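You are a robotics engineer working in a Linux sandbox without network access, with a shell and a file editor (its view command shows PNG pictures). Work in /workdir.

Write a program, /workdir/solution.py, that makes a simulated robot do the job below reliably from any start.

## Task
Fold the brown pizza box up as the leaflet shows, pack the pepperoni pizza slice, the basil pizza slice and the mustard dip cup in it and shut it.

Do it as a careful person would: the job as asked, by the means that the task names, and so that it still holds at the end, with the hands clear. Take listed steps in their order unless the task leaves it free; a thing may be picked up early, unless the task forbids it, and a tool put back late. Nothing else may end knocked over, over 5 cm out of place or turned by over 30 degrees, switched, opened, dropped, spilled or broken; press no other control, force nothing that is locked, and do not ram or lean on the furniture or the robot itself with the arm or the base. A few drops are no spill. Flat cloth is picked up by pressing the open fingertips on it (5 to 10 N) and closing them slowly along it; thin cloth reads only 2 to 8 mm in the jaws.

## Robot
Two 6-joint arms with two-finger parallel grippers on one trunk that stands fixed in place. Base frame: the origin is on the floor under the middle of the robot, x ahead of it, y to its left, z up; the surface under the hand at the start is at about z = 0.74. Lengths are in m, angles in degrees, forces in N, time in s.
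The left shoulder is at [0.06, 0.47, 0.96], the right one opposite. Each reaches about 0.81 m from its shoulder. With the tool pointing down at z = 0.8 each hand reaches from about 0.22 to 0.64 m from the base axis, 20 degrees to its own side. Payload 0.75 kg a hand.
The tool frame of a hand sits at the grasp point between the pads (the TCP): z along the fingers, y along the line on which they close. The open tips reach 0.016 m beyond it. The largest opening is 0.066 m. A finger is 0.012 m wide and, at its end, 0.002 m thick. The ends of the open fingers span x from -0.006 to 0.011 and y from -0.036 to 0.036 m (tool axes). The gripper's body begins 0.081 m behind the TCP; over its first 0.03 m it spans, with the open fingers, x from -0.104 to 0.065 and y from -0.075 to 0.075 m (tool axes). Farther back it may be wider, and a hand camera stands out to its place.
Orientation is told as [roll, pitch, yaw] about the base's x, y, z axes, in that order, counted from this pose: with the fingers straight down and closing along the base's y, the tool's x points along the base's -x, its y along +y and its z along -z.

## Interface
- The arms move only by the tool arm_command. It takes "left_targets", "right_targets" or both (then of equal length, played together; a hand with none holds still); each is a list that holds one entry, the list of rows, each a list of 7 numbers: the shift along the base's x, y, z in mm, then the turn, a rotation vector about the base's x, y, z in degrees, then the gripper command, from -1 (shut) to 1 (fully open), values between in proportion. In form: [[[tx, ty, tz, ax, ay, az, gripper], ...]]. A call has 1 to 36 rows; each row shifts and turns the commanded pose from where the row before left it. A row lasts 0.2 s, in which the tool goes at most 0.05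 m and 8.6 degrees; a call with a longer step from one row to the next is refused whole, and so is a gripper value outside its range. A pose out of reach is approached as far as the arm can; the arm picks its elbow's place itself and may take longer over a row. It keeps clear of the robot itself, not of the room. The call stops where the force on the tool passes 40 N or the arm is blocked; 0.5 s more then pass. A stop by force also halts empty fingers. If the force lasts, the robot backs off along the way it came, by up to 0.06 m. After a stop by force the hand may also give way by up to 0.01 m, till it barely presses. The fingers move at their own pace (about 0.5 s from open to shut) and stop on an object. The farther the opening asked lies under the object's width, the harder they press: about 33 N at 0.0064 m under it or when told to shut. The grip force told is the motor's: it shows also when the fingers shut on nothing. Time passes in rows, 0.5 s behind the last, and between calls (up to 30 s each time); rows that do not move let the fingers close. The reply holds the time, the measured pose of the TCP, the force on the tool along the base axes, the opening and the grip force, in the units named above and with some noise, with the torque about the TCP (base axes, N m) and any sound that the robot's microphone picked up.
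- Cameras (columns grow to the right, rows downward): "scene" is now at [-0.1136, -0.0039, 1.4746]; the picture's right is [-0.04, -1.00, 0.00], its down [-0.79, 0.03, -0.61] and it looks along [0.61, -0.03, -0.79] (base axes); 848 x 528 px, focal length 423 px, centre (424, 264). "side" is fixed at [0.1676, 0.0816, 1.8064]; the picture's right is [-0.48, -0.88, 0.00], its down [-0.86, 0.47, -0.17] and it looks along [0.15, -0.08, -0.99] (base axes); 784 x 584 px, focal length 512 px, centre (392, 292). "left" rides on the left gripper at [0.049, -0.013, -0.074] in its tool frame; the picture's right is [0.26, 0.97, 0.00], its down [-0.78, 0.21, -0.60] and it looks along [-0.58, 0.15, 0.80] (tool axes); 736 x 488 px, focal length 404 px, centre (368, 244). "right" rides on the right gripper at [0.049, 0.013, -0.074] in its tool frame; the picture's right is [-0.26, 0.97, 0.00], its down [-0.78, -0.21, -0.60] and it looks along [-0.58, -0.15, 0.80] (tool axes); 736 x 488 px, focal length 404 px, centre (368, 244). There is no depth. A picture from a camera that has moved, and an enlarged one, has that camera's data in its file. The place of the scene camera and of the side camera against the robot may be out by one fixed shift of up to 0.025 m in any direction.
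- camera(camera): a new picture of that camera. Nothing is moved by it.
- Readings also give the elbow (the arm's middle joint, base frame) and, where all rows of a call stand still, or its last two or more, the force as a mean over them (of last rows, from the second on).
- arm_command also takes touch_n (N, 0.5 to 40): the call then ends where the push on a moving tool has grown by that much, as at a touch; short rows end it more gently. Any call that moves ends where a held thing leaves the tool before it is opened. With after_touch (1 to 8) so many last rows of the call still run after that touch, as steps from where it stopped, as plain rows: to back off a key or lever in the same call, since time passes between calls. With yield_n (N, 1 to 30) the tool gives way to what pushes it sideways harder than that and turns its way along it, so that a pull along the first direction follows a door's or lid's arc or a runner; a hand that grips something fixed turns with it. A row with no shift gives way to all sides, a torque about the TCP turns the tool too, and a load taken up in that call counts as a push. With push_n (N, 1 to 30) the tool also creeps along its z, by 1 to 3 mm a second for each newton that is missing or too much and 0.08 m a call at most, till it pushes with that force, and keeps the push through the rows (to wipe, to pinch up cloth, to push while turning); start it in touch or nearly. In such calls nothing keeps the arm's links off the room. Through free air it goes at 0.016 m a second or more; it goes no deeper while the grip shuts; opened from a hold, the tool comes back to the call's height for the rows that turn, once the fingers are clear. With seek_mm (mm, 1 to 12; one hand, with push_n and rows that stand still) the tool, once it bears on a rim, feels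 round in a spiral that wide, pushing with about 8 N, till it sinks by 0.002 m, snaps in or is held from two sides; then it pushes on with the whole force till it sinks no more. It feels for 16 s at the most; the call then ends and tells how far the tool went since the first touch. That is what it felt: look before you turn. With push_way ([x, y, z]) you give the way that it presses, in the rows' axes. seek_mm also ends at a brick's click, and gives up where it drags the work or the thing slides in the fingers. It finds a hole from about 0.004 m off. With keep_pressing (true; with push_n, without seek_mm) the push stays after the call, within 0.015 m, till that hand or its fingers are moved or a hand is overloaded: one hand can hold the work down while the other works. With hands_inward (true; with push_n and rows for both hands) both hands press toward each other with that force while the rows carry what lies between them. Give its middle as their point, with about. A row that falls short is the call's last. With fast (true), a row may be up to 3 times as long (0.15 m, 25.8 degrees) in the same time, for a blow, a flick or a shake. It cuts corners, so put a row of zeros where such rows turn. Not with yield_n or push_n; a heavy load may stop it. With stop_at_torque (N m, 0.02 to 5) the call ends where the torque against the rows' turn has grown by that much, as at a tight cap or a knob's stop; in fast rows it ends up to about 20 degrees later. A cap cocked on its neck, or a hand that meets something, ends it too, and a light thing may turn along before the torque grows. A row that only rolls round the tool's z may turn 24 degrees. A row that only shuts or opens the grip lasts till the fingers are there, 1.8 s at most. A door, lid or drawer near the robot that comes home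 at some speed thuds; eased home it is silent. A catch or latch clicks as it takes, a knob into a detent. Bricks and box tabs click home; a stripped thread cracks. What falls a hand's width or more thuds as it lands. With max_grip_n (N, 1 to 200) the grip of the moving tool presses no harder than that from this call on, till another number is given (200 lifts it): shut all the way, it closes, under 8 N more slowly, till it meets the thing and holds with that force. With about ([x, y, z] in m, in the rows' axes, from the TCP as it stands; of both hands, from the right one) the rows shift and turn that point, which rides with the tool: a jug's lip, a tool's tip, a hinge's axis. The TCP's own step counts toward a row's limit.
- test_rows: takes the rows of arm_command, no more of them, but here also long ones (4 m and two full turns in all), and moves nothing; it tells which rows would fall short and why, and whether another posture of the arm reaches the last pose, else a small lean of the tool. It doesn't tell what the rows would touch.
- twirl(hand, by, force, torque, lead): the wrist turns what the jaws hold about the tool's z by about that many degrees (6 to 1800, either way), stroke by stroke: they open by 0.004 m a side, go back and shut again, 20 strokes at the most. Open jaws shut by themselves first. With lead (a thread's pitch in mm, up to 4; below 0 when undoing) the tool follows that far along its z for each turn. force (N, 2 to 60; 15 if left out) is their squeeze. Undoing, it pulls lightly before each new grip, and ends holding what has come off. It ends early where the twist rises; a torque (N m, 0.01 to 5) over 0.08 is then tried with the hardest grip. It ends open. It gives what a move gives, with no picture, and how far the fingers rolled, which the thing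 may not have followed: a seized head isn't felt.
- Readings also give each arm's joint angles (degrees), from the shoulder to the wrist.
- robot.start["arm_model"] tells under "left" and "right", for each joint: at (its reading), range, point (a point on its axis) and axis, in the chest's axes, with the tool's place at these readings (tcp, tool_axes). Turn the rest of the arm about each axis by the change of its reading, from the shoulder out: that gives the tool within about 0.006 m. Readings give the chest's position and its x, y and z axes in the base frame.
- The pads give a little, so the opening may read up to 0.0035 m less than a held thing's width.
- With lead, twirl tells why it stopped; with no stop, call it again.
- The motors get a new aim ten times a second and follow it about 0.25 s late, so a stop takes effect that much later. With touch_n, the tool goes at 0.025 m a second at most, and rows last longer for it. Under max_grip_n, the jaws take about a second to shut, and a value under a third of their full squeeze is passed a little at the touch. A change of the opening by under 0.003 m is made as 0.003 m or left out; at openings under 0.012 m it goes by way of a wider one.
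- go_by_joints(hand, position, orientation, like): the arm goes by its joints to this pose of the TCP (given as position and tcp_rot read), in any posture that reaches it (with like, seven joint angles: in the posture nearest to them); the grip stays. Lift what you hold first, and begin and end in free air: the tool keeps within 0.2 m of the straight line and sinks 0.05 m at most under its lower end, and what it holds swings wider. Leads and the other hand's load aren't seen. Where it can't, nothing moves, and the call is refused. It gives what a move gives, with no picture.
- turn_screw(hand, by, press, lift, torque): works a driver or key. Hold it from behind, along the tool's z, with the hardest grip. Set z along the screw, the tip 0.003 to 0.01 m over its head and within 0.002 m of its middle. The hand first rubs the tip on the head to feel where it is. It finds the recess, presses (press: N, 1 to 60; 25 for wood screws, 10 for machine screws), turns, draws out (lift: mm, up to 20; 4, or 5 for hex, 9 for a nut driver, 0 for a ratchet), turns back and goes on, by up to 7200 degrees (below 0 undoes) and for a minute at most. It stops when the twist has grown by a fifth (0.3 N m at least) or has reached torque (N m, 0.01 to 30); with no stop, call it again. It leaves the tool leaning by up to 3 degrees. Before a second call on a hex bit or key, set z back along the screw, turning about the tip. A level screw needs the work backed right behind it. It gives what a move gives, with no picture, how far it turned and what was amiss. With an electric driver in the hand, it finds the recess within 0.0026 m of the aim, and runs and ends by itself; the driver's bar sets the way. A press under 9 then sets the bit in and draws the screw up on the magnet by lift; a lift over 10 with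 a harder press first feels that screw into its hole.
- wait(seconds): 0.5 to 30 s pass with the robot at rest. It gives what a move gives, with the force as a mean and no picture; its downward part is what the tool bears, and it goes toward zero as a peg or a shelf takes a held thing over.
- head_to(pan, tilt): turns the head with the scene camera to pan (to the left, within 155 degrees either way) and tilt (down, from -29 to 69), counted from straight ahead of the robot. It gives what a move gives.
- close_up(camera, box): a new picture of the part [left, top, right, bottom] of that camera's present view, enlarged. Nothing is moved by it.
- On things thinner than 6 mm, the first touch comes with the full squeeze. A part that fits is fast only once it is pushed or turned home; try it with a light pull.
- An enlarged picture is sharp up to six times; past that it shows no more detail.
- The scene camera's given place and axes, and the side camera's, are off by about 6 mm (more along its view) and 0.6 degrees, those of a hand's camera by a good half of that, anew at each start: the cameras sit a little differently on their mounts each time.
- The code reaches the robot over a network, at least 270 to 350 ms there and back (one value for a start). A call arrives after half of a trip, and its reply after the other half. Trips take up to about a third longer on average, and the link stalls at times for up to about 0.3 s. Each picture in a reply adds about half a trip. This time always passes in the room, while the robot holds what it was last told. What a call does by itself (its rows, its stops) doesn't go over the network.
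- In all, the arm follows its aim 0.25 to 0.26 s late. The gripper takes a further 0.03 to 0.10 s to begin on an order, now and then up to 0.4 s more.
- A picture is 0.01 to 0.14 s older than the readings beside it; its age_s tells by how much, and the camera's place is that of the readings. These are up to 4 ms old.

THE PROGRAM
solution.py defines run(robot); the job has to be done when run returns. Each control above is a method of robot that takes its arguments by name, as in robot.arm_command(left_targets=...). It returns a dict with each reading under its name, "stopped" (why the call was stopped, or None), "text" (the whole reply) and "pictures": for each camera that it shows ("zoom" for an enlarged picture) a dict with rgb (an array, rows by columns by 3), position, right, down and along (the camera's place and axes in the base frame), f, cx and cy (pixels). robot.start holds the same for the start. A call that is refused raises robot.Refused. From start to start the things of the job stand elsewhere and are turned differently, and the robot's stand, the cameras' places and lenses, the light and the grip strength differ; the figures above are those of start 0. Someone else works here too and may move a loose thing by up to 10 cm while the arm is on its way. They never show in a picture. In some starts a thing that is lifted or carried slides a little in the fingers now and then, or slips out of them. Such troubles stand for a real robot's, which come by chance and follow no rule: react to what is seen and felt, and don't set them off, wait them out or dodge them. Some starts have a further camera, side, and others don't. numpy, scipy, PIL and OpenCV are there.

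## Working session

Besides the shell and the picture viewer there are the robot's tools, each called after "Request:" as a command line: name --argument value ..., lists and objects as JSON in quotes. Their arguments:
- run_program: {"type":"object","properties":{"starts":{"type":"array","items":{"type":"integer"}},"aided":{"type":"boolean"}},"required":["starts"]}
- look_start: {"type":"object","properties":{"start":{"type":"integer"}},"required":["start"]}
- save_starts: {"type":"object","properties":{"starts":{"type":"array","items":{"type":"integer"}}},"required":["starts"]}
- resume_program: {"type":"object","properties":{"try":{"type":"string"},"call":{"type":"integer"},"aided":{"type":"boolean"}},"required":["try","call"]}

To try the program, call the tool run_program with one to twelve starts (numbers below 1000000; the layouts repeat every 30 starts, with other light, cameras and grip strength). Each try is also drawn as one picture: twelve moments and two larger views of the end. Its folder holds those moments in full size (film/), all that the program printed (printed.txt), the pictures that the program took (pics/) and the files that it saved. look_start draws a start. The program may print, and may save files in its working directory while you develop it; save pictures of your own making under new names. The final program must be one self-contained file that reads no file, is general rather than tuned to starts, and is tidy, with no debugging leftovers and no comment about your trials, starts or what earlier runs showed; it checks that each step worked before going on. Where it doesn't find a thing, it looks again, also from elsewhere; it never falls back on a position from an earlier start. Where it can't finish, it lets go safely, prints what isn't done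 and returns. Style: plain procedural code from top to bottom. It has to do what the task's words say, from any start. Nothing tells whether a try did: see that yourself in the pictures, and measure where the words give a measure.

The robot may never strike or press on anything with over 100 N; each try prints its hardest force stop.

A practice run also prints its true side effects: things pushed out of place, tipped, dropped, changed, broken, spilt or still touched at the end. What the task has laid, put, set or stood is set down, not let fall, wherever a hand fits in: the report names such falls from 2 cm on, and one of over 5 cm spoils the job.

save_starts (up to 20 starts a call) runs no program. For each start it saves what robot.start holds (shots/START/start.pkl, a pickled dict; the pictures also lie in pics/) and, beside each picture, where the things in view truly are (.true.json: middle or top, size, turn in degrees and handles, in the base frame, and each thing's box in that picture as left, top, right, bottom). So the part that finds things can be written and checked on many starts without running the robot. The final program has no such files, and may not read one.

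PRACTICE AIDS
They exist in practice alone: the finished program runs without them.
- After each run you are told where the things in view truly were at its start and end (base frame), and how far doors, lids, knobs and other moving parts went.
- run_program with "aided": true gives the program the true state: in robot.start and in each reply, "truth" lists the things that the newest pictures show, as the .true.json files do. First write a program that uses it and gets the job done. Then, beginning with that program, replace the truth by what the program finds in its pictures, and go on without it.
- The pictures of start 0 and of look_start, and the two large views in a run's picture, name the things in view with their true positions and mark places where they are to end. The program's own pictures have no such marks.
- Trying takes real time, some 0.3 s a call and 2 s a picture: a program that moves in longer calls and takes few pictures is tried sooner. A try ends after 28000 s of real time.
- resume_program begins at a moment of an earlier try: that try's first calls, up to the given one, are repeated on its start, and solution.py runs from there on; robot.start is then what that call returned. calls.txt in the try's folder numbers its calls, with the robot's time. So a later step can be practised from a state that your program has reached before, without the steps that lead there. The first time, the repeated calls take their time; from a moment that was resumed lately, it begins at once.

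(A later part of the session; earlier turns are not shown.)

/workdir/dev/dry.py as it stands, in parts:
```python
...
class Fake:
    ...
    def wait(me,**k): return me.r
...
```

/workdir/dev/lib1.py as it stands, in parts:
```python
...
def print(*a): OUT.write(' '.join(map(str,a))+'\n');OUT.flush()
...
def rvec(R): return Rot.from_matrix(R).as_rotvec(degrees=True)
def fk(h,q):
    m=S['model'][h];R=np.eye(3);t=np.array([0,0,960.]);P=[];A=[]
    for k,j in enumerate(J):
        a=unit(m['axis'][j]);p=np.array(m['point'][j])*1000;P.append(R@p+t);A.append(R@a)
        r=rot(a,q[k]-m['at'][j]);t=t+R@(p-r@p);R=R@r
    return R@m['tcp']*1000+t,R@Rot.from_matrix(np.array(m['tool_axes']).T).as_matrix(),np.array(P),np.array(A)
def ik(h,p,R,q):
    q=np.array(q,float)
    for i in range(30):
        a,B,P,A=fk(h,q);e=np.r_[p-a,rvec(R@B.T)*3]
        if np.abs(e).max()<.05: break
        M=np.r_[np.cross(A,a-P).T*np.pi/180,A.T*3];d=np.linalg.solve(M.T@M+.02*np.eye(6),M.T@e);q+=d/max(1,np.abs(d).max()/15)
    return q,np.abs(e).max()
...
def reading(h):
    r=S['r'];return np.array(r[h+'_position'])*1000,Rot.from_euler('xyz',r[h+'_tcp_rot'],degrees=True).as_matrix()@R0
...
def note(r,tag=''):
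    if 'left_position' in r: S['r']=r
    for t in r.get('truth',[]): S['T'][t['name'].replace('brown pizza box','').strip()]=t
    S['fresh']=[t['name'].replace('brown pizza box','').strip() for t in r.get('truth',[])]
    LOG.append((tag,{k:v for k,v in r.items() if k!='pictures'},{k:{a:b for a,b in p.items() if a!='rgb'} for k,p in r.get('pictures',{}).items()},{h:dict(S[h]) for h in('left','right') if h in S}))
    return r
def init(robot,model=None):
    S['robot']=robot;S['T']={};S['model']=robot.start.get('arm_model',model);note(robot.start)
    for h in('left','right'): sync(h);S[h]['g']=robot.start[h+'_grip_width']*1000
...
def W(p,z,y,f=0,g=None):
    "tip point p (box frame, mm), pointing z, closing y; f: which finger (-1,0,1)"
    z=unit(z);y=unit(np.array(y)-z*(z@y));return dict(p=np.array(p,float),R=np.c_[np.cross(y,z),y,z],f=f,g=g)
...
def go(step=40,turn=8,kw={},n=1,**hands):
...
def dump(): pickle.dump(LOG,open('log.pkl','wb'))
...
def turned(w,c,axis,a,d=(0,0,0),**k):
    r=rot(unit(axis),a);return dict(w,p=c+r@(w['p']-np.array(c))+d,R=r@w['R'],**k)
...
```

Request:
run_program --starts '[0]' --aided true

```text
start 0: the program ran to its end; ended at 58 s after 59 calls; force stops 0; side effects: pizza box is still touched; picture: runs/008_start0/film.png
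truly, at the start (base frame, m): brown pizza box middle [0.387, 0.065, 0.741], turned 176.0 degrees; pepperoni pizza slice middle [0.351, 0.388, 0.75], turned -86.0 degrees; brown pizza box inside top [0.386, 0.063, 0.743], turned 176.0 degrees; basil pizza slice middle [0.444, 0.413, 0.75], turned 85.0 degrees; mustard dip cup middle [0.506, -0.392, 0.754], turned 157.0 degrees; brown pizza box right back ear middle [0.259, -0.049, 0.741], turned to 0.0 degrees (shut 90.0, open 0.0); brown pizza box back wall middle [0.377, -0.058, 0.741], turned to -0.0 degrees (shut 90.0, open 0.0); brown pizza box right lid wing middle [0.26, -0.171, 0.741], turned to 0.0 degrees (shut 90.0, open 0.0); brown pizza box right side middle [0.269, 0.074, 0.741], turned to 0.0 degrees (shut 90.0, open 0.0); brown pizza box lid middle [0.368, -0.176, 0.741], turned to 0.0 degrees (shut 90.0, open 0.0); brown pizza box left back ear middle [0.495, -0.067, 0.741], turned to 0.0 degrees (shut 90.0, open 0.0); brown pizza box inner wall middle [0.4, 0.242, 0.741], turned to 0.0 degrees (shut 90.0, open 0.0); brown pizza box wall top middle [0.398, 0.215, 0.741], turned to -0.0 degrees (shut 90.0, open 0.0); brown pizza box front wall middle [0.396, 0.188, 0.741], turned to -0.0 degrees (shut 90.0, open 0.0); brown pizza box left lid wing middle [0.476, -0.188, 0.741], turned to 0.0 degrees (shut 90.0, open 0.0); brown pizza box lid flap middle [0.359, -0.289, 0.741], turned to 0.0 degrees (shut 90.0, open 0.0)
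truly, at the end (base frame, m): brown pizza box middle [0.385, 0.074, 0.741], turned 177.0 degrees; pepperoni pizza slice middle [0.351, 0.388, 0.75], turned -86.0 degrees; brown pizza box inside top [0.385, 0.073, 0.743], turned 177.0 degrees; basil pizza slice middle [0.444, 0.413, 0.75], turned 85.0 degrees; mustard dip cup middle [0.506, -0.392, 0.754], turned 157.0 degrees; brown pizza box inner wall middle [0.396, 0.251, 0.749], turned to -0.0 degrees (shut 90.0, open 0.0); brown pizza box back wall middle [0.378, -0.049, 0.742], turned to 0.0 degrees (shut 90.0, open 0.0); brown pizza box wall top middle [0.394, 0.225, 0.742], turned to 14.5 degrees (shut 90.0, open 0.0); brown pizza box front wall middle [0.393, 0.197, 0.742], turned to 0.0 degrees (shut 90.0, open 0.0); brown pizza box right side middle [0.267, 0.081, 0.742], turned to 0.0 degrees (shut 90.0, open 0.0); brown pizza box right back ear middle [0.26, -0.041, 0.742], turned to 0.1 degrees (shut 90.0, open 0.0); brown pizza box left side middle [0.503, 0.067, 0.742], turned to 0.0 degrees (shut 90.0, open 0.0); brown pizza box right front ear middle [0.275, 0.206, 0.742], turned to 0.0 degrees (shut 90.0, open 0.0); brown pizza box left front ear middle [0.511, 0.192, 0.742], turned to 0.0 degrees (shut 90.0, open 0.0); brown pizza box left back ear middle [0.496, -0.055, 0.742], turned to 0.0 degrees (shut 90.0, open 0.0); brown pizza box lid middle [0.371, -0.167, 0.742], turned to -0.0 degrees (shut 90.0, open 0.0)
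truly, parts that move: brown pizza box right back ear turns from 90 (shut) to 0 (open) degrees: 0 at the start, 0 to 0.1 on the way, 0.1 at the end; brown pizza box back wall turns from 90 (shut) to 0 (open) degrees: -0 at the start, -0 to -0 on the way, 0 at the end; brown pizza box right lid wing turns from 90 (shut) to 0 (open) degrees: 0 at the start, 0 to 0 on the way, 0 at the end; brown pizza box right side turns from 90 (shut) to 0 (open) degrees: 0 at the start, 0 to 0 on the way, 0 at the end; brown pizza box lid turns from 90 (shut) to 0 (open) degrees: 0 at the start, 0 to 0 on the way, -0 at the end; brown pizza box left back ear turns from 90 (shut) to 0 (open) degrees: 0 at the start, 0 to 0 on the way, 0 at the end; brown pizza box inner wall turns from 90 (shut) to 0 (open) degrees: 0 at the start, 0 to 15.2 on the way, -0 at the end; brown pizza box wall top turns from 90 (shut) to 0 (open) degrees: -0 at the start, -0 to 37.8 on the way, 14.5 at the end
```

```bash
cd /workdir; ./o
```

```text
above #2 l tip [81.7 82.  16.4] lag [-2  2  2] F [-1 -1  1] w 66  box [0 0 1] 176 0
down #4 l tip [84.8 81.2  5.9] lag [-3  4 14] F [-21  13  25] w 63  box [0 0 1] 176 0
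closed #7 l tip [101.1  80.8   4. ] lag [ 4  3 13] F [-6  5 15] w 44  box [2 0 2] 175 0
5 #10 l tip [101.9  80.5   4.2] lag [ 3  3 12] F [-3  3 16] w 41  box [3 0 2] 175 0
10 #12 l tip [102.1  80.3   4. ] lag [ 3  2 11] F [-2  3 16] w 40  box [3 0 2] 175 0
15 #14 l tip [102.6  80.    3.6] lag [4 2 9] F [-2  3 16] w 40  box [ 3 -1  2] 175 0
20 #16 l tip [102.4  80.1   3.6] lag [3 2 9] F [ 0  1 14] w 40  box [ 3 -1  2] 175 0
25 #18 l tip [102.5  80.    3.8] lag [4 2 8] F [-2  2 13] w 40  box [ 3 -1  2] 175 0
free #23 l tip [80.6 84.2 35.2] lag [ -5   5 -17] F [ 1 -1 -3] w 66  box [-7  0  2] 177 0
hold #27 r tip [-16.2 -33.3   8.2] lag [ 4  6 28] F [ -5 -12  26] w 66  box [4 7 1] 177 0
down #29 l tip [ -2.2 213.5   0.2] lag [-2  2  4] F [-2  2  6] w 66  box [0 1 1] 177 0
(200, -4) #31 l tip [ -1.8 213.3   0.1] lag [-1 13  4] F [-6  8 12] w 66  box [1 1 1] 177 0
(192, -4) #33 l tip [ -1.7 213.2   0. ] lag [ 0 21  4] F [-11  15  19] w 66  box [1 1 1] 177 0
(188, -2) #35 l tip [ -0.5 209.5   0.3] lag [ 2 22  2] F [-7 12 14] w 66  box [1 1 1] 177 0
(188, 4) #37 l tip [  0.2 202.5   0.4] lag [ 1 14 -4] F [ 1  5 -2] w 66  box [1 1 1] 177 0
(188, 8) #39 l tip [ -0.5 202.3   0.8] lag [ 0 14 -7] F [ 3  4 -2] w 66  box [1 2 1] 177 0
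(187, 12) #41 l tip [ -1.1 202.3   4.2] lag [-1 15 -8] F [ 2  4 -2] w 66 fw=2 box [1 2 1] 177 0
(186, 16) #43 l tip [ -1.1 202.1   7.9] lag [ 0 16 -9] F [ 2  5 -3] w 66 fw=3 iw=1 wt=1 box [1 2 1] 177 0
(185, 22) #45 l tip [ -1.2 201.7  13.3] lag [ 0 16 -9] F [ 3  5 -3] w 66 fw=5 iw=2 wt=3 box [1 2 1] 177 0
(183, 30) #47 l tip [ -1.  200.2  21. ] lag [ 0 17 -9] F [ 1  6 -3] w 66 fw=8 iw=4 wt=5 box [1 2 1] 177 0
(178, 40) #49 l tip [ -1.4 197.   30.9] lag [  0  19 -10] F [ 1  7 -2] w 66 fw=10 iw=8 wt=9 box [1 2 1] 177 0
(170, 50) #51 l tip [ -1.3 192.5  39.8] lag [  0  22 -11] F [ 0  9 -1] w 66 fw=11 iw=12 wt=13 box [1 2 1] 177 0
(160, 60) #53 l tip [ -1.2 179.7  50.9] lag [  0  19 -10] F [-1  7  1] w 66 fw=8 iw=15 wt=38 box [1 2 1] 177 0
(150, 70) #55 l tip [ -7.9 153.5  60.2] lag [ -7   3 -10] F [-1  0 -2] w 66 wt=14 box [1 2 1] 177 0
(180, 70) #57 l tip [ -3.3 181.4  65.1] lag [-3  1 -5] F [ 4 -1 -3] w 66 wt=14 box [1 2 1] 177 0
(220, 60) #59 l tip [ -3.8 221.2  55.5] lag [-4  1 -5] F [ 3 -2 -1] w 66 wt=14 box [1 2 1] 177 0
```

```bash
cd /workdir; cat > /tmp/a.py <<'E'
import sys,os;sys.path.insert(0,'/workdir/dev');os.chdir('/tmp')
import pickle,numpy as np,lib1 as s,builtins
np.set_printoptions(precision=2)
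L=pickle.load(open('/workdir/runs/008_start0/log.pkl','rb'));s.S['model']=L[0][1]['arm_model']
for h in('left','right'):
    E=[];T=[]
    for l in L[1:]:
        r=l[1]
        if h+'_position' not in r: continue
        q=np.array(r[h+'_joint angles'])[s.J];p,R,P,A=s.fk(h,q)
        tau=np.cross(A,(p-P)/1000)@r[h+'_ft_force']+A@r[h+'_torque']
        qc=s.ik(h,*l[3][h]['cmd'],q)[0];s.S['r']=r;qm=s.ik(h,*s.reading(h),q)[0]
        E.append(qm-qc);T.append(tau)
        if h=='left': print(qm-qc,tau)
    E=np.array(E);T=np.array(T)
    for j in range(6):
        k=np.polyfit(E[:,j],T[:,j],1);print(h,j,'K Nm/deg',k,'res',np.std(T[:,j]-np.polyval(k,E[:,j])).round(2))
E
python3 /tmp/a.py
```

```text
[ 0.01 -0.98  2.28 -0.07 -1.43  0.15] [ 0.55  0.36  1.57  0.08  1.29 -0.01]
[ 0.36 -0.48  0.48 -1.27  0.36  0.91] [ 0.8  -0.66 -0.27  0.26  0.13  0.01]
[ 0.2  -2.13  1.26 -1.29  1.28  2.07] [-0.54 -9.13  0.74 -0.21  4.35  0.28]
[-0.13 -1.49  0.17 -1.09  0.75  1.29] [-0.46 -6.86 -1.67  0.1   1.51  0.02]
[-0.06 -1.32  0.1  -1.11  0.8   1.21] [-0.69 -7.82 -2.74  0.2   0.98  0.07]
[-0.11 -0.96 -0.44 -1.09  1.33  1.27] [-0.68 -7.64 -3.04  0.06  0.54  0.  ]
[-0.06 -0.71 -0.74 -1.37  1.5   1.44] [-0.62 -8.06 -3.25 -0.03  0.29  0.01]
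[ 0.09 -0.71 -0.63 -2.19  1.43  2.27] [-0.49 -7.46 -3.59 -0.08 -0.29  0.02]
[ 0.09 -0.63 -0.65 -2.43  1.5   2.65] [-0.34 -6.2  -2.38 -0.12  0.03 -0.  ]
[-0.19 -1.01 -0.6  -2.89  0.68  2.93] [-0.62 -5.78 -3.78 -0.13 -0.94  0.09]
[ 0.35  1.49  0.35 -2.35  0.54  2.3 ] [ 0.25  1.09  0.12  0.06 -0.26  0.01]
[-0.24  0.22  0.67  0.8  -0.65 -0.29] [-0.21  0.41 -0.86  0.07 -0.79  0.04]
[-0.27  0.14  0.76  0.81 -0.64 -0.41] [ 0.17  0.22 -0.87  0.21 -0.67  0.02]
[-0.16 -1.08  0.92  0.26 -0.08 -0.2 ] [-0.21 -1.68  0.08 -0.14  0.54  0.  ]
[-1.72 -1.5   1.8   0.17 -0.27  0.27] [-1.83 -2.48  1.93 -0.64  1.39  0.17]
[-2.77 -1.59  2.   -0.23  0.28  1.18] [-3.28 -3.76  3.82 -1.2   2.59  0.34]
[-2.8  -1.24  1.81 -0.29  0.14  0.84] [-2.97 -2.97  2.6  -1.09  1.81  0.21]
[-1.77 -0.12  1.32  0.06 -0.77 -0.78] [-1.79  0.72  0.69 -0.63 -0.18 -0.04]
[-1.7   0.44  1.23  0.2  -0.92 -1.28] [-1.75  0.5  -0.09 -0.56 -0.56 -0.05]
[-1.81  0.5   1.28  0.15 -0.76 -1.42] [-1.92  0.63  0.09 -0.65 -0.53 -0.06]
[-1.89  0.53  1.28  0.03 -0.7  -1.21] [-2.08  1.12  0.68 -0.75 -0.34 -0.06]
[-2.    0.59  1.32  0.13 -0.66 -1.33] [-2.33  1.15  0.48 -0.85 -0.48 -0.07]
[-2.08  0.64  1.27  0.05 -0.51 -1.35] [-2.13  1.19  1.06 -0.89 -0.12 -0.08]
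[-2.27  0.48  1.52  0.03 -0.49 -1.08] [-2.5   1.21  1.4  -0.99  0.1   0.  ]
[-2.61  0.43  1.83 -0.2  -0.55 -0.82] [-2.91  0.94  1.84 -1.2   0.45 -0.01]
[-2.27  0.32  1.69 -0.07 -0.38 -0.71] [-2.11  0.37  1.45 -0.91  0.53  0.03]
[ 0.08  0.64  1.29  0.33 -0.55 -0.32] [ 0.12  1.1   1.   -0.02  0.2   0.03]
[ 0.01  0.47  0.42  0.07 -0.16  0.02] [-0.27  0.72 -0.73 -0.1  -0.64 -0.04]
[ 0.01  0.28  0.72  0.25 -0.54 -0.1 ] [ 0.01  0.01 -1.07  0.13 -0.54  0.03]
left 0 K Nm/deg [ 1.   -0.18] res 0.32
left 1 K Nm/deg [ 3.14 -1.08] res 2.2
left 2 K Nm/deg [ 2.09 -1.95] res 0.63
left 3 K Nm/deg [-0.15 -0.42] res 0.44
left 4 K Nm/deg [0.43 0.35] res 1.07
left 5 K Nm/deg [0.04 0.02] res 0.09
right 0 K Nm/deg [0.23 0.  ] res 0.23
right 1 K Nm/deg [5.11 1.33] res 0.61
right 2 K Nm/deg [ 5.12 -0.25] res 0.49
right 3 K Nm/deg [ 0.19 -0.08] res 0.08
right 4 K Nm/deg [ 1.16 -1.1 ] res 0.16
right 5 K Nm/deg [-0.01 -0.  ] res 0.03
```

```bash
cd /workdir; cat > dev/e4.py <<'E'
def run(robot):
    init(robot);S['B']=(np.array([400.,0,740]),np.eye(3));rng=np.random.default_rng(0)
    for i in range(8):
        ws={}
        for h,s in(('left',1),('right',-1)):
            ws[h]=W([rng.uniform(-70,60),s*rng.uniform(130,300),rng.uniform(90,170)],[rng.uniform(-.3,.1),s*rng.uniform(-.2,.3),-1],[rng.uniform(-1,1),1,0],g=66)
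        go(**ws)
        if i%2: note(robot.wait(seconds=3))
        for k in range(6):
            d=rng.normal(size=3)*12;ax=rng.normal(size=3)
            go(**{h:turned(w,w['p'],ax,4,d) for h,w in ws.items()},n=2)
    dump()
E
cat dev/lib1.py dev/e4.py > solution.py; python3 dev/dry.py 1
```

```text
left [ 28.   12.   57.5 -13.2  66.2 -16.8] [ 52.   47.  105.4   9.8  99.4  83.2]
right [ 23.5   7.3  68.7 -16.8  43.2  -7.2] [ 46.9  36.7 119.6  12.4  95.7  89. ]
```

Request:
run_program --starts '[0,1]'

```text
start 0: the program ran to its end; ended at 92 s after 60 calls; force stops 0; side effects: none; picture: runs/009_start0/film.png
truly, at the start (base frame, m): brown pizza box middle [0.387, 0.065, 0.741], turned 176.0 degrees; pepperoni pizza slice middle [0.351, 0.388, 0.75], turned -86.0 degrees; brown pizza box inside top [0.386, 0.063, 0.743], turned 176.0 degrees; basil pizza slice middle [0.444, 0.413, 0.75], turned 85.0 degrees; mustard dip cup middle [0.506, -0.392, 0.754], turned 157.0 degrees; brown pizza box right back ear middle [0.259, -0.049, 0.741], turned to 0.0 degrees (shut 90.0, open 0.0); brown pizza box back wall middle [0.377, -0.058, 0.741], turned to -0.0 degrees (shut 90.0, open 0.0); brown pizza box right lid wing middle [0.26, -0.171, 0.741], turned to 0.0 degrees (shut 90.0, open 0.0); brown pizza box right side middle [0.269, 0.074, 0.741], turned to 0.0 degrees (shut 90.0, open 0.0); brown pizza box lid middle [0.368, -0.176, 0.741], turned to 0.0 degrees (shut 90.0, open 0.0); brown pizza box left back ear middle [0.495, -0.067, 0.741], turned to 0.0 degrees (shut 90.0, open 0.0); brown pizza box inner wall middle [0.4, 0.242, 0.741], turned to 0.0 degrees (shut 90.0, open 0.0); brown pizza box wall top middle [0.398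, 0.215, 0.741], turned to -0.0 degrees (shut 90.0, open 0.0); brown pizza box front wall middle [0.396, 0.188, 0.741], turned to -0.0 degrees (shut 90.0, open 0.0); brown pizza box left lid wing middle [0.476, -0.188, 0.741], turned to 0.0 degrees (shut 90.0, open 0.0); brown pizza box lid flap middle [0.359, -0.289, 0.741], turned to 0.0 degrees (shut 90.0, open 0.0)
truly, at the end (base frame, m): brown pizza box middle [0.387, 0.065, 0.741], turned 176.0 degrees; pepperoni pizza slice middle [0.351, 0.388, 0.75], turned -86.0 degrees; brown pizza box inside top [0.386, 0.063, 0.743], turned 176.0 degrees; basil pizza slice middle [0.444, 0.413, 0.75], turned 85.0 degrees; mustard dip cup middle [0.506, -0.392, 0.754], turned 157.0 degrees; brown pizza box inner wall middle [0.4, 0.242, 0.741], turned to 0.0 degrees (shut 90.0, open 0.0); brown pizza box wall top middle [0.398, 0.215, 0.741], turned to -0.0 degrees (shut 90.0, open 0.0); brown pizza box front wall middle [0.396, 0.188, 0.741], turned to -0.0 degrees (shut 90.0, open 0.0); brown pizza box left lid wing middle [0.476, -0.188, 0.741], turned to 0.0 degrees (shut 90.0, open 0.0); brown pizza box left front ear middle [0.514, 0.18, 0.741], turned to -0.0 degrees (shut 90.0, open 0.0); brown pizza box lid flap middle [0.359, -0.289, 0.741], turned to 0.0 degrees (shut 90.0, open 0.0); brown pizza box lid middle [0.368, -0.176, 0.741], turned to 0.0 degrees (shut 90.0, open 0.0); brown pizza box right front ear middle [0.279, 0.198, 0.741], turned to -0.0 degrees (shut 90.0, open 0.0); brown pizza box left side middle [0.504, 0.055, 0.741], turned to 0.0 degrees (shut 90.0, open 0.0); brown pizza box left back ear middle [0.495, -0.067, 0.741], turned to 0.0 degrees (shut 90.0, open 0.0); brown pizza box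 right side middle [0.269, 0.074, 0.741], turned to 0.0 degrees (shut 90.0, open 0.0)
truly, parts that move: brown pizza box right back ear turns from 90 (shut) to 0 (open) degrees: 0 at the start, 0 to 0 on the way, 0 at the end; brown pizza box back wall turns from 90 (shut) to 0 (open) degrees: -0 at the start, -0 to -0 on the way, -0 at the end; brown pizza box right lid wing turns from 90 (shut) to 0 (open) degrees: 0 at the start, 0 to 0 on the way, 0 at the end; brown pizza box right side turns from 90 (shut) to 0 (open) degrees: 0 at the start, 0 to 0 on the way, 0 at the end; brown pizza box lid turns from 90 (shut) to 0 (open) degrees: 0 at the start, 0 to 0 on the way, 0 at the end; brown pizza box left back ear turns from 90 (shut) to 0 (open) degrees: 0 at the start, 0 to 0 on the way, 0 at the end; brown pizza box inner wall turns from 90 (shut) to 0 (open) degrees: 0 at the start, 0 to 0 on the way, 0 at the end; brown pizza box wall top turns from 90 (shut) to 0 (open) degrees: -0 at the start, -0 to -0 on the way, -0 at the end

start 1: the program ran to its end; ended at 97 s after 60 calls; force stops 0; side effects: none; picture: runs/009_start1/film.png
truly, at the start (base frame, m): brown pizza box middle [0.459, 0.085, 0.741], turned 166.0 degrees; pepperoni pizza slice middle [0.437, 0.397, 0.75], turned -123.0 degrees; brown pizza box inside top [0.459, 0.083, 0.743], turned 166.0 degrees; basil pizza slice middle [0.594, 0.357, 0.75], turned -77.0 degrees; mustard dip cup middle [0.518, -0.459, 0.754], turned 115.0 degrees; brown pizza box right lid wing middle [0.295, -0.126, 0.741], turned to 0.0 degrees (shut 90.0, open 0.0); brown pizza box lid middle [0.401, -0.149, 0.741], turned to 0.0 degrees (shut 90.0, open 0.0); brown pizza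 box right back ear middle [0.315, -0.006, 0.741], turned to 0.0 degrees (shut 90.0, open 0.0); brown pizza box back wall middle [0.429, -0.035, 0.741], turned to -0.0 degrees (shut 90.0, open 0.0); brown pizza box right front ear middle [0.375, 0.235, 0.741], turned to -0.0 degrees (shut 90.0, open 0.0); brown pizza box lid flap middle [0.373, -0.259, 0.741], turned to 0.0 degrees (shut 90.0, open 0.0); brown pizza box left lid wing middle [0.505, -0.179, 0.741], turned to 0.0 degrees (shut 90.0, open 0.0); brown pizza box left back ear middle [0.544, -0.063, 0.741], turned to 0.0 degrees (shut 90.0, open 0.0); brown pizza box right side middle [0.345, 0.114, 0.741], turned to 0.0 degrees (shut 90.0, open 0.0); brown pizza box wall top middle [0.496, 0.231, 0.741], turned to -0.0 degrees (shut 90.0, open 0.0); brown pizza box front wall middle [0.489, 0.204, 0.741], turned to -0.0 degrees (shut 90.0, open 0.0)
truly, at the end (base frame, m): brown pizza box middle [0.459, 0.085, 0.741], turned 166.0 degrees; pepperoni pizza slice middle [0.437, 0.397, 0.75], turned -123.0 degrees; brown pizza box inside top [0.459, 0.083, 0.743], turned 166.0 degrees; basil pizza slice middle [0.594, 0.357, 0.75], turned -77.0 degrees; mustard dip cup middle [0.518, -0.459, 0.754], turned 115.0 degrees; brown pizza box right front ear middle [0.375, 0.235, 0.741], turned to -0.0 degrees (shut 90.0, open 0.0); brown pizza box wall top middle [0.496, 0.231, 0.741], turned to -0.0 degrees (shut 90.0, open 0.0); brown pizza box front wall middle [0.489, 0.204, 0.741], turned to -0.0 degrees (shut 90.0, open 0.0); brown pizza box inner wall middle [0.503, 0.257, 0.741], turned to 0.0 degrees (shut 90.0, open 0.0); brown pizza box lid flap middle [0.373, -0.259, 0.741], turned to 0.0 degrees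 (shut 90.0, open 0.0); brown pizza box left lid wing middle [0.505, -0.179, 0.741], turned to 0.0 degrees (shut 90.0, open 0.0); brown pizza box right side middle [0.345, 0.114, 0.741], turned to 0.0 degrees (shut 90.0, open 0.0); brown pizza box lid middle [0.401, -0.149, 0.741], turned to 0.0 degrees (shut 90.0, open 0.0); brown pizza box left front ear middle [0.604, 0.177, 0.741], turned to -0.0 degrees (shut 90.0, open 0.0); brown pizza box left side middle [0.574, 0.056, 0.741], turned to 0.0 degrees (shut 90.0, open 0.0); brown pizza box left back ear middle [0.544, -0.063, 0.741], turned to 0.0 degrees (shut 90.0, open 0.0)
truly, parts that move: brown pizza box right lid wing turns from 90 (shut) to 0 (open) degrees: 0 at the start, 0 to 0 on the way, 0 at the end; brown pizza box lid turns from 90 (shut) to 0 (open) degrees: 0 at the start, 0 to 0 on the way, 0 at the end; brown pizza box right back ear turns from 90 (shut) to 0 (open) degrees: 0 at the start, 0 to 0 on the way, 0 at the end; brown pizza box back wall turns from 90 (shut) to 0 (open) degrees: -0 at the start, -0 to -0 on the way, -0 at the end; brown pizza box right front ear turns from 90 (shut) to 0 (open) degrees: -0 at the start, -0 to -0 on the way, -0 at the end; brown pizza box lid flap turns from 90 (shut) to 0 (open) degrees: 0 at the start, 0 to 0 on the way, 0 at the end; brown pizza box left lid wing turns from 90 (shut) to 0 (open) degrees: 0 at the start, 0 to 0 on the way, 0 at the end; brown pizza box left back ear turns from 90 (shut) to 0 (open) degrees: 0 at the start, 0 to 0 on the way, 0 at the end
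```

```bash
cd /workdir; ls runs; cat > /tmp/a.py <<'E'
import sys,os,glob;sys.path.insert(0,'/workdir/dev');os.chdir('/tmp')
import pickle,numpy as np,lib1 as s,cv2
np.set_printoptions(precision=2)
img=np.full((4*250,6*280,3),255,'u1');row=0
for d in sorted(glob.glob('/workdir/runs/*'))[-2:]:
  L=pickle.load(open(d+'/log.pkl','rb'));s.S['model']=L[0][1]['arm_model']
  for h in('left','right'):
    E=[];T=[];Q=[];G=[]
    for l in L[1:]:
        r=l[1]
        if h+'_position' not in r: continue
        q=np.array(r[h+'_joint angles'])[s.J];p,R,P,A=s.fk(h,q)
        tau=np.cross(A,(p-P)/1000)@r[h+'_ft_force']+A@r[h+'_torque']
        qc=s.ik(h,*l[3][h]['cmd'],q)[0];s.S['r']=r;qm=s.ik(h,*s.reading(h),q)[0]
        E.append(qm-qc);T.append(tau);Q.append(qm)
    E=np.array(E);T=np.array(T);D=np.diff(Q,axis=0)
    for j in range(6):
        ok=abs(D[:,j])>.3;X=np.c_[np.sign(D[ok,j]),np.ones(ok.sum())];k=np.linalg.lstsq(X,E[1:][ok,j])[0];k2=np.linalg.lstsq(X,T[1:][ok,j])[0]
        print(h,j,'e',k,np.std(E[1:][ok,j]-X@k).round(2),'tau',k2,np.std(T[1:][ok,j]-X@k2).round(2))
        o=np.array([j*280+140,row*250+125]);cv2.line(img,o-[130,0],o+[130,0],(0,0,0));cv2.line(img,o-[0,120],o+[0,120],(0,0,0))
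        for i,(a,b) in enumerate(zip(D[:,j],E[1:,j])): cv2.circle(img,(o+[np.clip(a,-6,6)*20,-b*80]).astype(int),3,(255-4*i,0,4*i),-1)
    row+=1
cv2.imwrite('/tmp/m.png',img)
E
python3 /tmp/a.py
```

```text
002_start0
003_start0
004_start0
005_start0
006_start0
007_start0
008_start0
009_start0
009_start1
left 0 e [-0.04  0.03] 0.26 tau [0.02 0.02] 0.21
left 1 e [-0.77  0.03] 0.3 tau [0.14 0.18] 0.31
left 2 e [-0.5   0.79] 0.27 tau [-1.24 -0.04] 0.37
left 3 e [-0.18 -0.08] 0.48 tau [-0.02  0.  ] 0.11
left 4 e [-0.31 -0.37] 0.32 tau [ 0.58 -0.15] 0.59
left 5 e [-0.2   0.05] 0.29 tau [-0.01  0.  ] 0.02
right 0 e [-0.13 -0.1 ] 0.28 tau [-0.03 -0.04] 0.25
right 1 e [-0.74 -0.03] 0.36 tau [0.04 0.2 ] 0.28
right 2 e [-0.55  0.13] 0.37 tau [-1.1  0. ] 0.39
right 3 e [-0.2   0.41] 0.68 tau [-0.03  0.01] 0.1
right 4 e [-0.39  0.33] 0.42 tau [ 0.42 -0.04] 0.57
right 5 e [-0.23 -0.33] 0.6 tau [-0.  0.] 0.02
left 0 e [-0.03  0.03] 0.21 tau [-0.01  0.05] 0.21
left 1 e [-0.78  0.34] 0.36 tau [0.07 0.14] 0.3
left 2 e [-0.46  0.44] 0.28 tau [-1.17 -0.1 ] 0.39
left 3 e [-0.18  0.01] 0.43 tau [-0.02  0.02] 0.1
left 4 e [-0.29 -0.2 ] 0.26 tau [ 0.6  -0.17] 0.59
left 5 e [-0.18  0.04] 0.28 tau [-0.01 -0.  ] 0.02
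right 0 e [-0.11 -0.05] 0.32 tau [ 0.03 -0.02] 0.24
right 1 e [-0.74 -0.21] 0.31 tau [0.  0.1] 0.33
right 2 e [-0.55  0.24] 0.3 tau [-1.14 -0.07] 0.35
right 3 e [-0.23  0.17] 0.72 tau [-0.05 -0.02] 0.1
right 4 e [-0.33  0.27] 0.34 tau [ 0.43 -0.05] 0.57
right 5 e [-0.2  -0.14] 0.68 tau [ 0. -0.] 0.03
```

View /tmp/m.png

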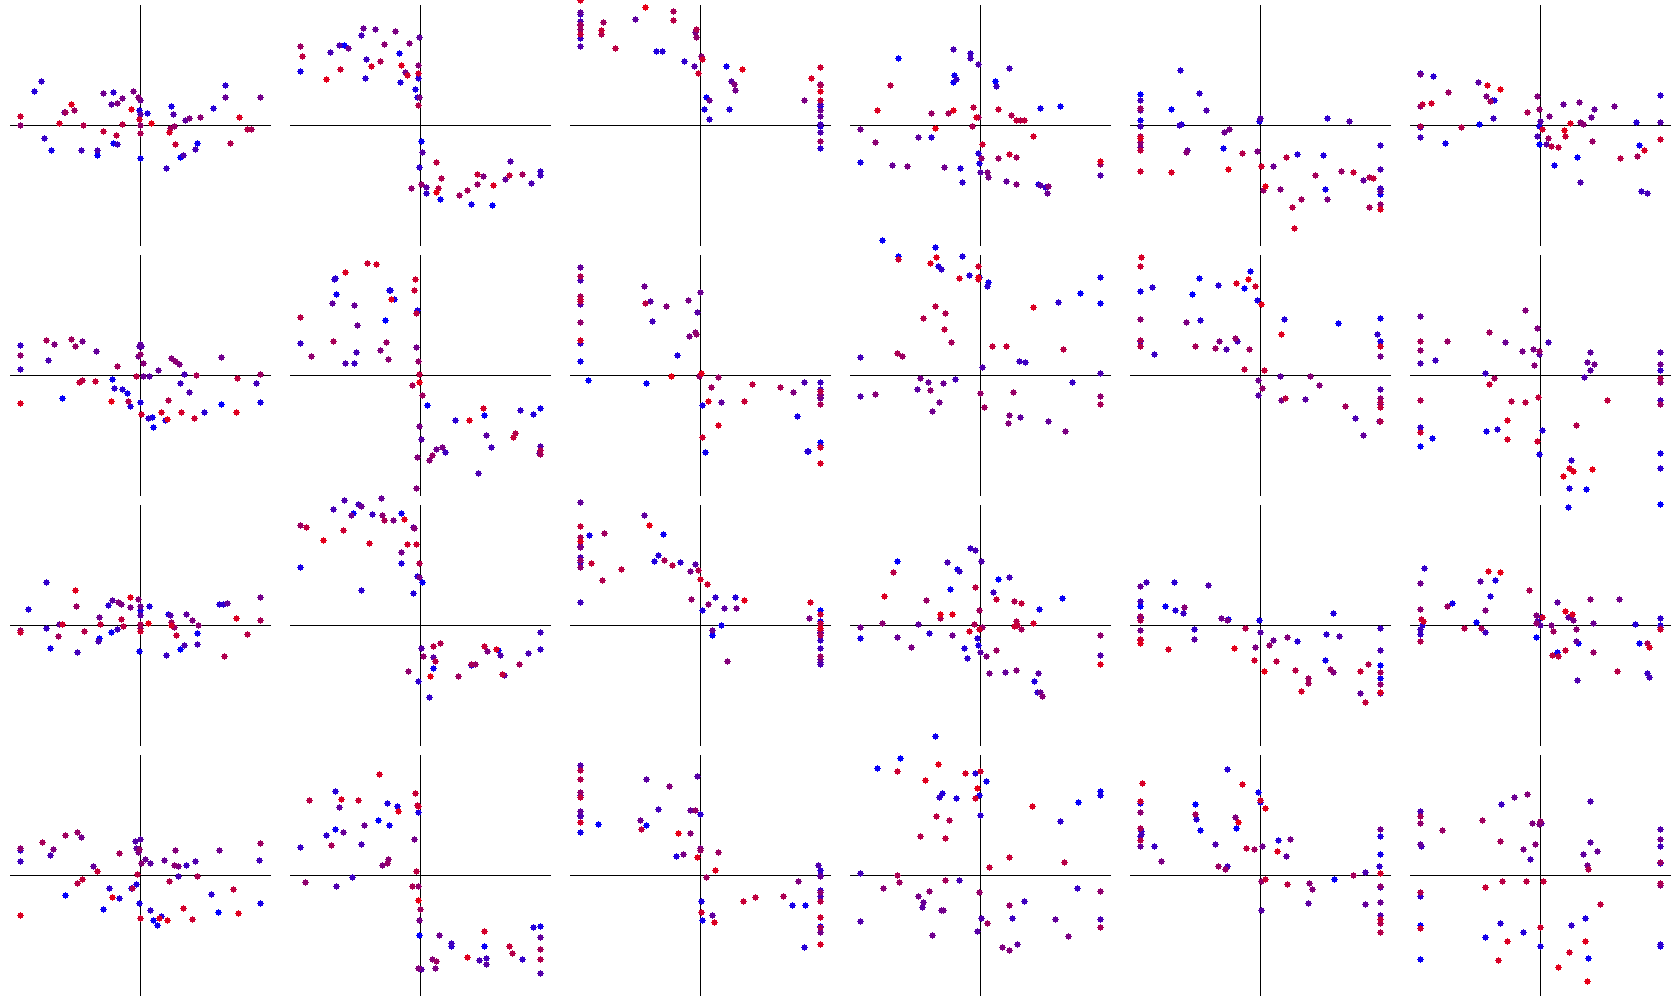

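```bash
cd /workdir; cat > /tmp/a.py <<'E'
import sys,os,glob;sys.path.insert(0,'/workdir/dev');os.chdir('/tmp')
import pickle,numpy as np,lib1 as s,cv2
np.set_printoptions(precision=2)
for d in sorted(glob.glob('/workdir/runs/009*'))[:1]:
  L=pickle.load(open(d+'/log.pkl','rb'));s.S['model']=L[0][1]['arm_model']
  for h in('right',):
    q0=None
    for l in L[0:32]:
        r=l[1];q=np.array(r[h+'_joint angles'])[s.J];s.S['r']=r;p,R=s.reading(h)
        if q0 is None: q0=q;continue
        c=l[3][h]['cmd'];qc=s.ik(h,*c,q)[0]
        print(r['clock'],np.round(q),'dq',np.round(q-q0,1),'e',np.round(q-qc,1),(p-c[0]).round(1),s.rvec(R@c[1].T).round(1));q0=q
E
python3 /tmp/a.py
```

```text
2.1 [ 37.  21.  96. -11.  70.  -2.] dq [-24.4  -3.5  18.  -11.1  -8.9 -63.3] e [-0.5  0.7 -0.9  1.6  1.3 -1.1] [-1.7  0.7 -1. ] [ 0.3  1.8 -0.5]
3.4 [ 42.  19. 102. -15.  67.   6.] dq [ 4.1 -1.8  6.9 -4.1 -3.4  7.7] e [-0.4  0.7 -0.8  1.5  1.  -1.6] [-1.4  1.  -1.7] [0.2 1.8 0.2]
4.7 [ 38.  20.  97. -10.  66.  -2.] dq [-3.8  0.3 -5.6  5.  -0.7 -8.3] e [-0.3 -0.4 -0.1  1.   1.1 -0.9] [-3.1 -1.4  2.8] [ 0.2  1.1 -0. ]
5.9 [ 38.  23.  94. -15.  70.  -0.] dq [ 0.6  3.3 -2.6 -4.9  3.9  2.3] e [-0.7 -0.5 -0.1  1.7  0.7 -1.4] [-1.9 -1.2  3.1] [ 1.   1.3 -0.2]
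7.3 [ 37.  19. 100.  -9.  67.  -6.] dq [-1.4 -4.2  5.3  6.5 -3.  -5.4] e [-0.1  1.  -1.1  1.   1.3 -0.8] [-1.4  1.7 -2.9] [-0.2  1.6  0.1]
8.5 [ 38.  17. 100. -11.  66.  -4.] dq [ 0.6 -1.6  0.4 -2.2 -0.5  1.4] e [-0.6  1.  -1.   1.7  1.3 -1.7] [-1.1  0.1 -3.7] [0.1 2.1 0.1]
9.7 [ 37.  24.  90. -10.  74.  -7.] dq [ -0.5   6.7 -10.3   0.4   7.4  -2.7] e [-0.2 -0.4  0.1  1.2  0.7 -0.8] [-3.8 -0.4  2.1] [ 0.5  1.1 -0.1]
12.5 [43. 23. 94.  4. 61.  0.] dq [  6.3  -1.2   4.9  14.8 -12.5   7.4] e [-0.3  1.  -0.5  1.1  0.9 -0.9] [-2.  -0.3 -4.7] [-0.2  1.8  0.2]
16.3 [43. 23. 95.  4. 61.  0.] dq [-0.1 -0.1  0.1  0.   0.   0. ] e [-0.4  0.9 -0.4  1.1  0.9 -0.9] [-2.2 -0.5 -4.3] [-0.1  1.7  0.2]
17.5 [43. 21. 94.  4. 68.  2.] dq [-0.4 -1.6 -1.1 -0.8  6.4  1.4] e [-0.3  1.   0.2  1.5  0.4 -1.5] [-4.  -1.2 -8.9] [-0.1  2.2  0.4]
18.8 [44. 27. 85.  2. 69.  2.] dq [ 1.3  5.7 -8.8 -2.1  1.3  0.2] e [-0.5 -0.5  0.4  1.3  0.7 -0.6] [-2.7 -3.   2.1] [ 0.5  1.3 -0.4]
20.0 [43. 22. 90.  1. 67. -0.] dq [-0.9 -4.2  5.3 -0.6 -2.  -2.2] e [-0.1  1.2 -1.   1.2  1.2 -0.7] [-1.7  2.  -4.7] [-0.1  1.8  0. ]
21.2 [46. 24. 90.  1. 64.  8.] dq [ 3.2  1.8 -0.1  0.5 -3.1  8.3] e [-0.5 -0.5  0.5  1.2  0.7 -1.2] [-2.8 -3.4  2.1] [0.2 1.1 0.2]
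22.4 [45. 20. 98.  5. 58. -1.] dq [-1.3 -4.4  7.7  3.9 -5.4 -9.4] e [-0.2  1.1 -0.8  0.9  1.  -0.6] [-1.1  1.  -4.9] [-0.4  1.5  0.1]
23.6 [46. 25. 90.  3. 64.  0.] dq [ 0.4  5.1 -7.3 -1.9  5.9  1.6] e [-0.6 -0.4  0.4  1.4  0.5 -1. ] [-2.1 -2.4  1.8] [ 0.5  1.1 -0. ]
26.6 [ 36.  11. 113.   8.  49.  57.] dq [ -9.6 -14.3  22.8   4.6 -15.5  56.5] e [ 0.3  0.4 -0.2 -0.   0.4 -0. ] [-1.8  1.6 -1.6] [-0.4  0.4  0.4]
27.8 [ 38.   8. 120.  10.  44.  54.] dq [ 2.  -3.2  6.4  2.2 -5.2 -2.7] e [-0.2  0.2 -0.1  0.2  0.4 -0. ] [-0.2 -0.4 -0.6] [-0.1  0.3 -0.2]
29.0 [ 32.   9. 112.  12.  53.  49.] dq [-6.   1.2 -8.   2.   9.6 -5.2] e [ 0.  -1.   0.9  0.2 -0.4  0.2] [-2.9 -1.   2.5] [ 0.3 -0.3 -0.3]
30.4 [ 38.  12. 109.   3.  52.  64.] dq [ 5.8  3.6 -2.4 -9.  -1.1 14.8] e [-0.1 -0.9  0.7  0.2  0.4 -0.3] [-3.4 -2.8  3. ] [0.  0.2 0.1]
31.7 [ 40.   9. 117.   2.  46.  64.] dq [ 2.2 -3.1  7.5 -1.1 -6.3  0.4] e [-0.   0.3 -0.2  0.   0.4  0.4] [-0.5 -0.5 -1.2] [-0.3  0.4 -0.3]
33.1 [ 35.  12. 110.  12.  51.  52.] dq [ -4.5   2.9  -6.2  10.3   4.8 -11.7] e [ 0.2 -1.2  1.1  0.1 -0.5  0.2] [-3.8 -1.4  3. ] [ 0.3 -0.5 -0.1]
34.3 [ 38.   8. 116.  12.  49.  55.] dq [ 2.5 -3.8  5.3  0.  -1.7  2.3] e [-0.2  0.1 -0.1  0.   0.3  0.1] [ 0.2 -1.2 -0.6] [-0.1  0.4 -0.2]
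37.1 [38. 19. 95.  4. 59. 73.] dq [  0.   10.9 -21.   -8.5   9.8  18.6] e [ 0.3 -0.9  0.9 -0.2 -0.3  0.2] [-4.1 -0.6  2.4] [-0.1 -0.3  0.2]
40.9 [38. 19. 95.  4. 59. 73.] dq [ 0.   0.  -0.1  0.   0.   0. ] e [ 0.3 -0.9  0.8 -0.2 -0.3  0.2] [-3.5 -0.1  2.3] [ 0.  -0.3  0.2]
42.1 [38. 22. 92.  1. 61. 76.] dq [ 0.5  3.3 -2.5 -3.2  2.3  2.7] e [-0.  -0.8  0.9 -0.3 -0.3  0.2] [-2.1 -2.6  1.5] [-0.  -0.2 -0. ]
43.3 [38. 18. 93.  3. 62. 78.] dq [ 0.1 -4.2  1.   2.1  1.   2.4] e [ 0.4  1.  -0.4 -0.5  0.   0.3] [ 0.1  1.8 -5.3] [-0.7  0.1  0.3]
44.5 [36. 24. 84.  6. 67. 71.] dq [-2.2  5.9 -8.8  3.5  5.1 -7.9] e [ 0.3 -1.   1.4 -0.5 -0.8  0.7] [-3.3 -1.8  1.1] [-0.2 -0.6 -0.3]
45.7 [37. 21. 98.  4. 51. 73.] dq [  0.9  -3.3  13.5  -2.7 -16.    2.4] e [ 0.1  0.9 -0.3 -0.2  0.3  0.1] [-0.7 -0.2 -5.7] [-0.6  0.7 -0. ]
47.0 [37. 18. 98.  2. 57. 71.] dq [ 0.2 -3.1  0.  -1.8  6.  -1.7] e [-0.   0.6  1.  -0.1 -0.6  0.4] [-3.2 -3.1 -9.9] [-0.7  0.8 -0.4]
48.2 [42. 19. 95. -0. 57. 81.] dq [ 4.1  0.8 -2.8 -2.3  0.   9.7] e [ 0.2 -0.9  1.1 -0.4 -0.   0.2] [-4.  -3.1  1.6] [-0.4 -0.2  0.3]
49.8 [ 39.  18. 105.  -3.  64.  84.] dq [-2.9 -0.2 10.3 -2.1  7.2  2.6] e [ 0.4  0.3 -0.3 -0.4  0.2  0.1] [-0.7  1.6 -1. ] [-0.4  0.   0.5]
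```

```bash
cd /workdir; cat > /tmp/a.py <<'E'
import sys,os,glob;sys.path.insert(0,'/workdir/dev');os.chdir('/tmp')
import pickle,numpy as np,lib1 as s,cv2
from scipy.optimize import least_squares
np.set_printoptions(precision=3)
def grav(P,A,p):
    z=np.array([0,0,-1.]);t=lambda k,v: np.cross(v/1000,z)@A[k]
    up,fo,ha=P[2]-P[1],P[4]-P[2],p-P[4]
    return np.array([t(1,up),t(1,fo),t(1,ha),t(3,ha),t(4,ha)])
for d in sorted(glob.glob('/workdir/runs/009*')):
  L=pickle.load(open(d+'/log.pkl','rb'));s.S['model']=L[0][1]['arm_model']
  for h in('left','right'):
    Q=[];QC=[];JI=[];G=[];T=[]
    for i,l in enumerate(L):
        r=l[1];q=np.array(r[h+'_joint angles'])[s.J];s.S['r']=r;p,R=s.reading(h)
        if i==0: Rs=R;c=(p,R);print(r[h+'_tcp_rot'])
        else: c=l[3][h]['cmd']
        q=s.ik(h,p,R,q)[0];qc=s.ik(h,c[0],c[1]@Rs.T@s.R0,q)[0];a,B,P,A=s.fk(h,qc)
        Q.append(q);QC.append(qc);JI.append(np.linalg.inv(np.r_[np.cross(A,a-P).T*np.pi/180,A.T])[:,:3]);G.append(grav(P,A,a))
    Q,QC,JI,G=map(np.array,(Q,QC,JI,G))
    def res(x):
        qc=QC+JI@x[:3];sag=np.zeros_like(Q);sag[:,1]=G[:,:3]@x[3:6];sag[:,2]=G[:,1:3]@x[6:8];sag[:,3]=G[:,3]*x[8];sag[:,4]=G[:,4]*x[9]
        t=qc+sag;f=abs(x[10:16]);pr=np.clip(Q[:-1],t[1:]-f,t[1:]+f)
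        return np.r_[(Q[0]-t[0])[None]*0,Q[1:]-pr],Q[0]-t[0]
    o=least_squares(lambda x:res(x)[0].ravel(),np.r_[np.zeros(10),[.3]*6]);x=o.x
    print(h,'p0',x[:3],'sag',x[3:10],'f',x[10:],'res',res(x)[0].std(0),'start',res(x)[1])
E
python3 /tmp/a.py
```

```text
[0.4, 0.8, -0.2]
left p0 [0.67  0.837 3.652] sag [ 3.071  0.975  0.938  1.573  2.641  4.579 -1.812] f [0.076 0.813 0.488 0.183 0.297 0.241] res [0.109 0.141 0.184 0.142 0.233 0.14 ] start [ 0.101  0.043 -0.556  0.11   0.359 -0.103]
[-0.9, 0.4, 0.2]
right p0 [1.818 0.726 6.739] sag [ 3.984  0.158  1.842  1.942 -1.69   5.558  1.296] f [0.13  0.79  0.562 0.19  0.32  0.208] res [0.122 0.143 0.196 0.172 0.183 0.204] start [ 0.186 -0.069 -0.332 -0.078  0.058 -0.002]
[0.5, 0.5, -0.3]
left p0 [0.496 0.321 5.342] sag [ 4.768  0.884  1.759  0.944 -1.847  0.661  5.041] f [0.059 0.897 0.485 0.198 0.253 0.214] res [0.123 0.187 0.267 0.161 0.206 0.173] start [ 0.143  0.057  0.112 -0.087 -0.244 -0.148]
[-0.7, 0.6, 0.2]
right p0 [1.453 0.099 7.077] sag [3.55  0.373 0.344 1.741 0.738 9.292 0.769] f [0.104 0.817 0.557 0.178 0.306 0.164] res [0.13  0.185 0.26  0.165 0.257 0.254] start [ 0.105 -0.109 -0.204  0.069 -0.054 -0.103]
```

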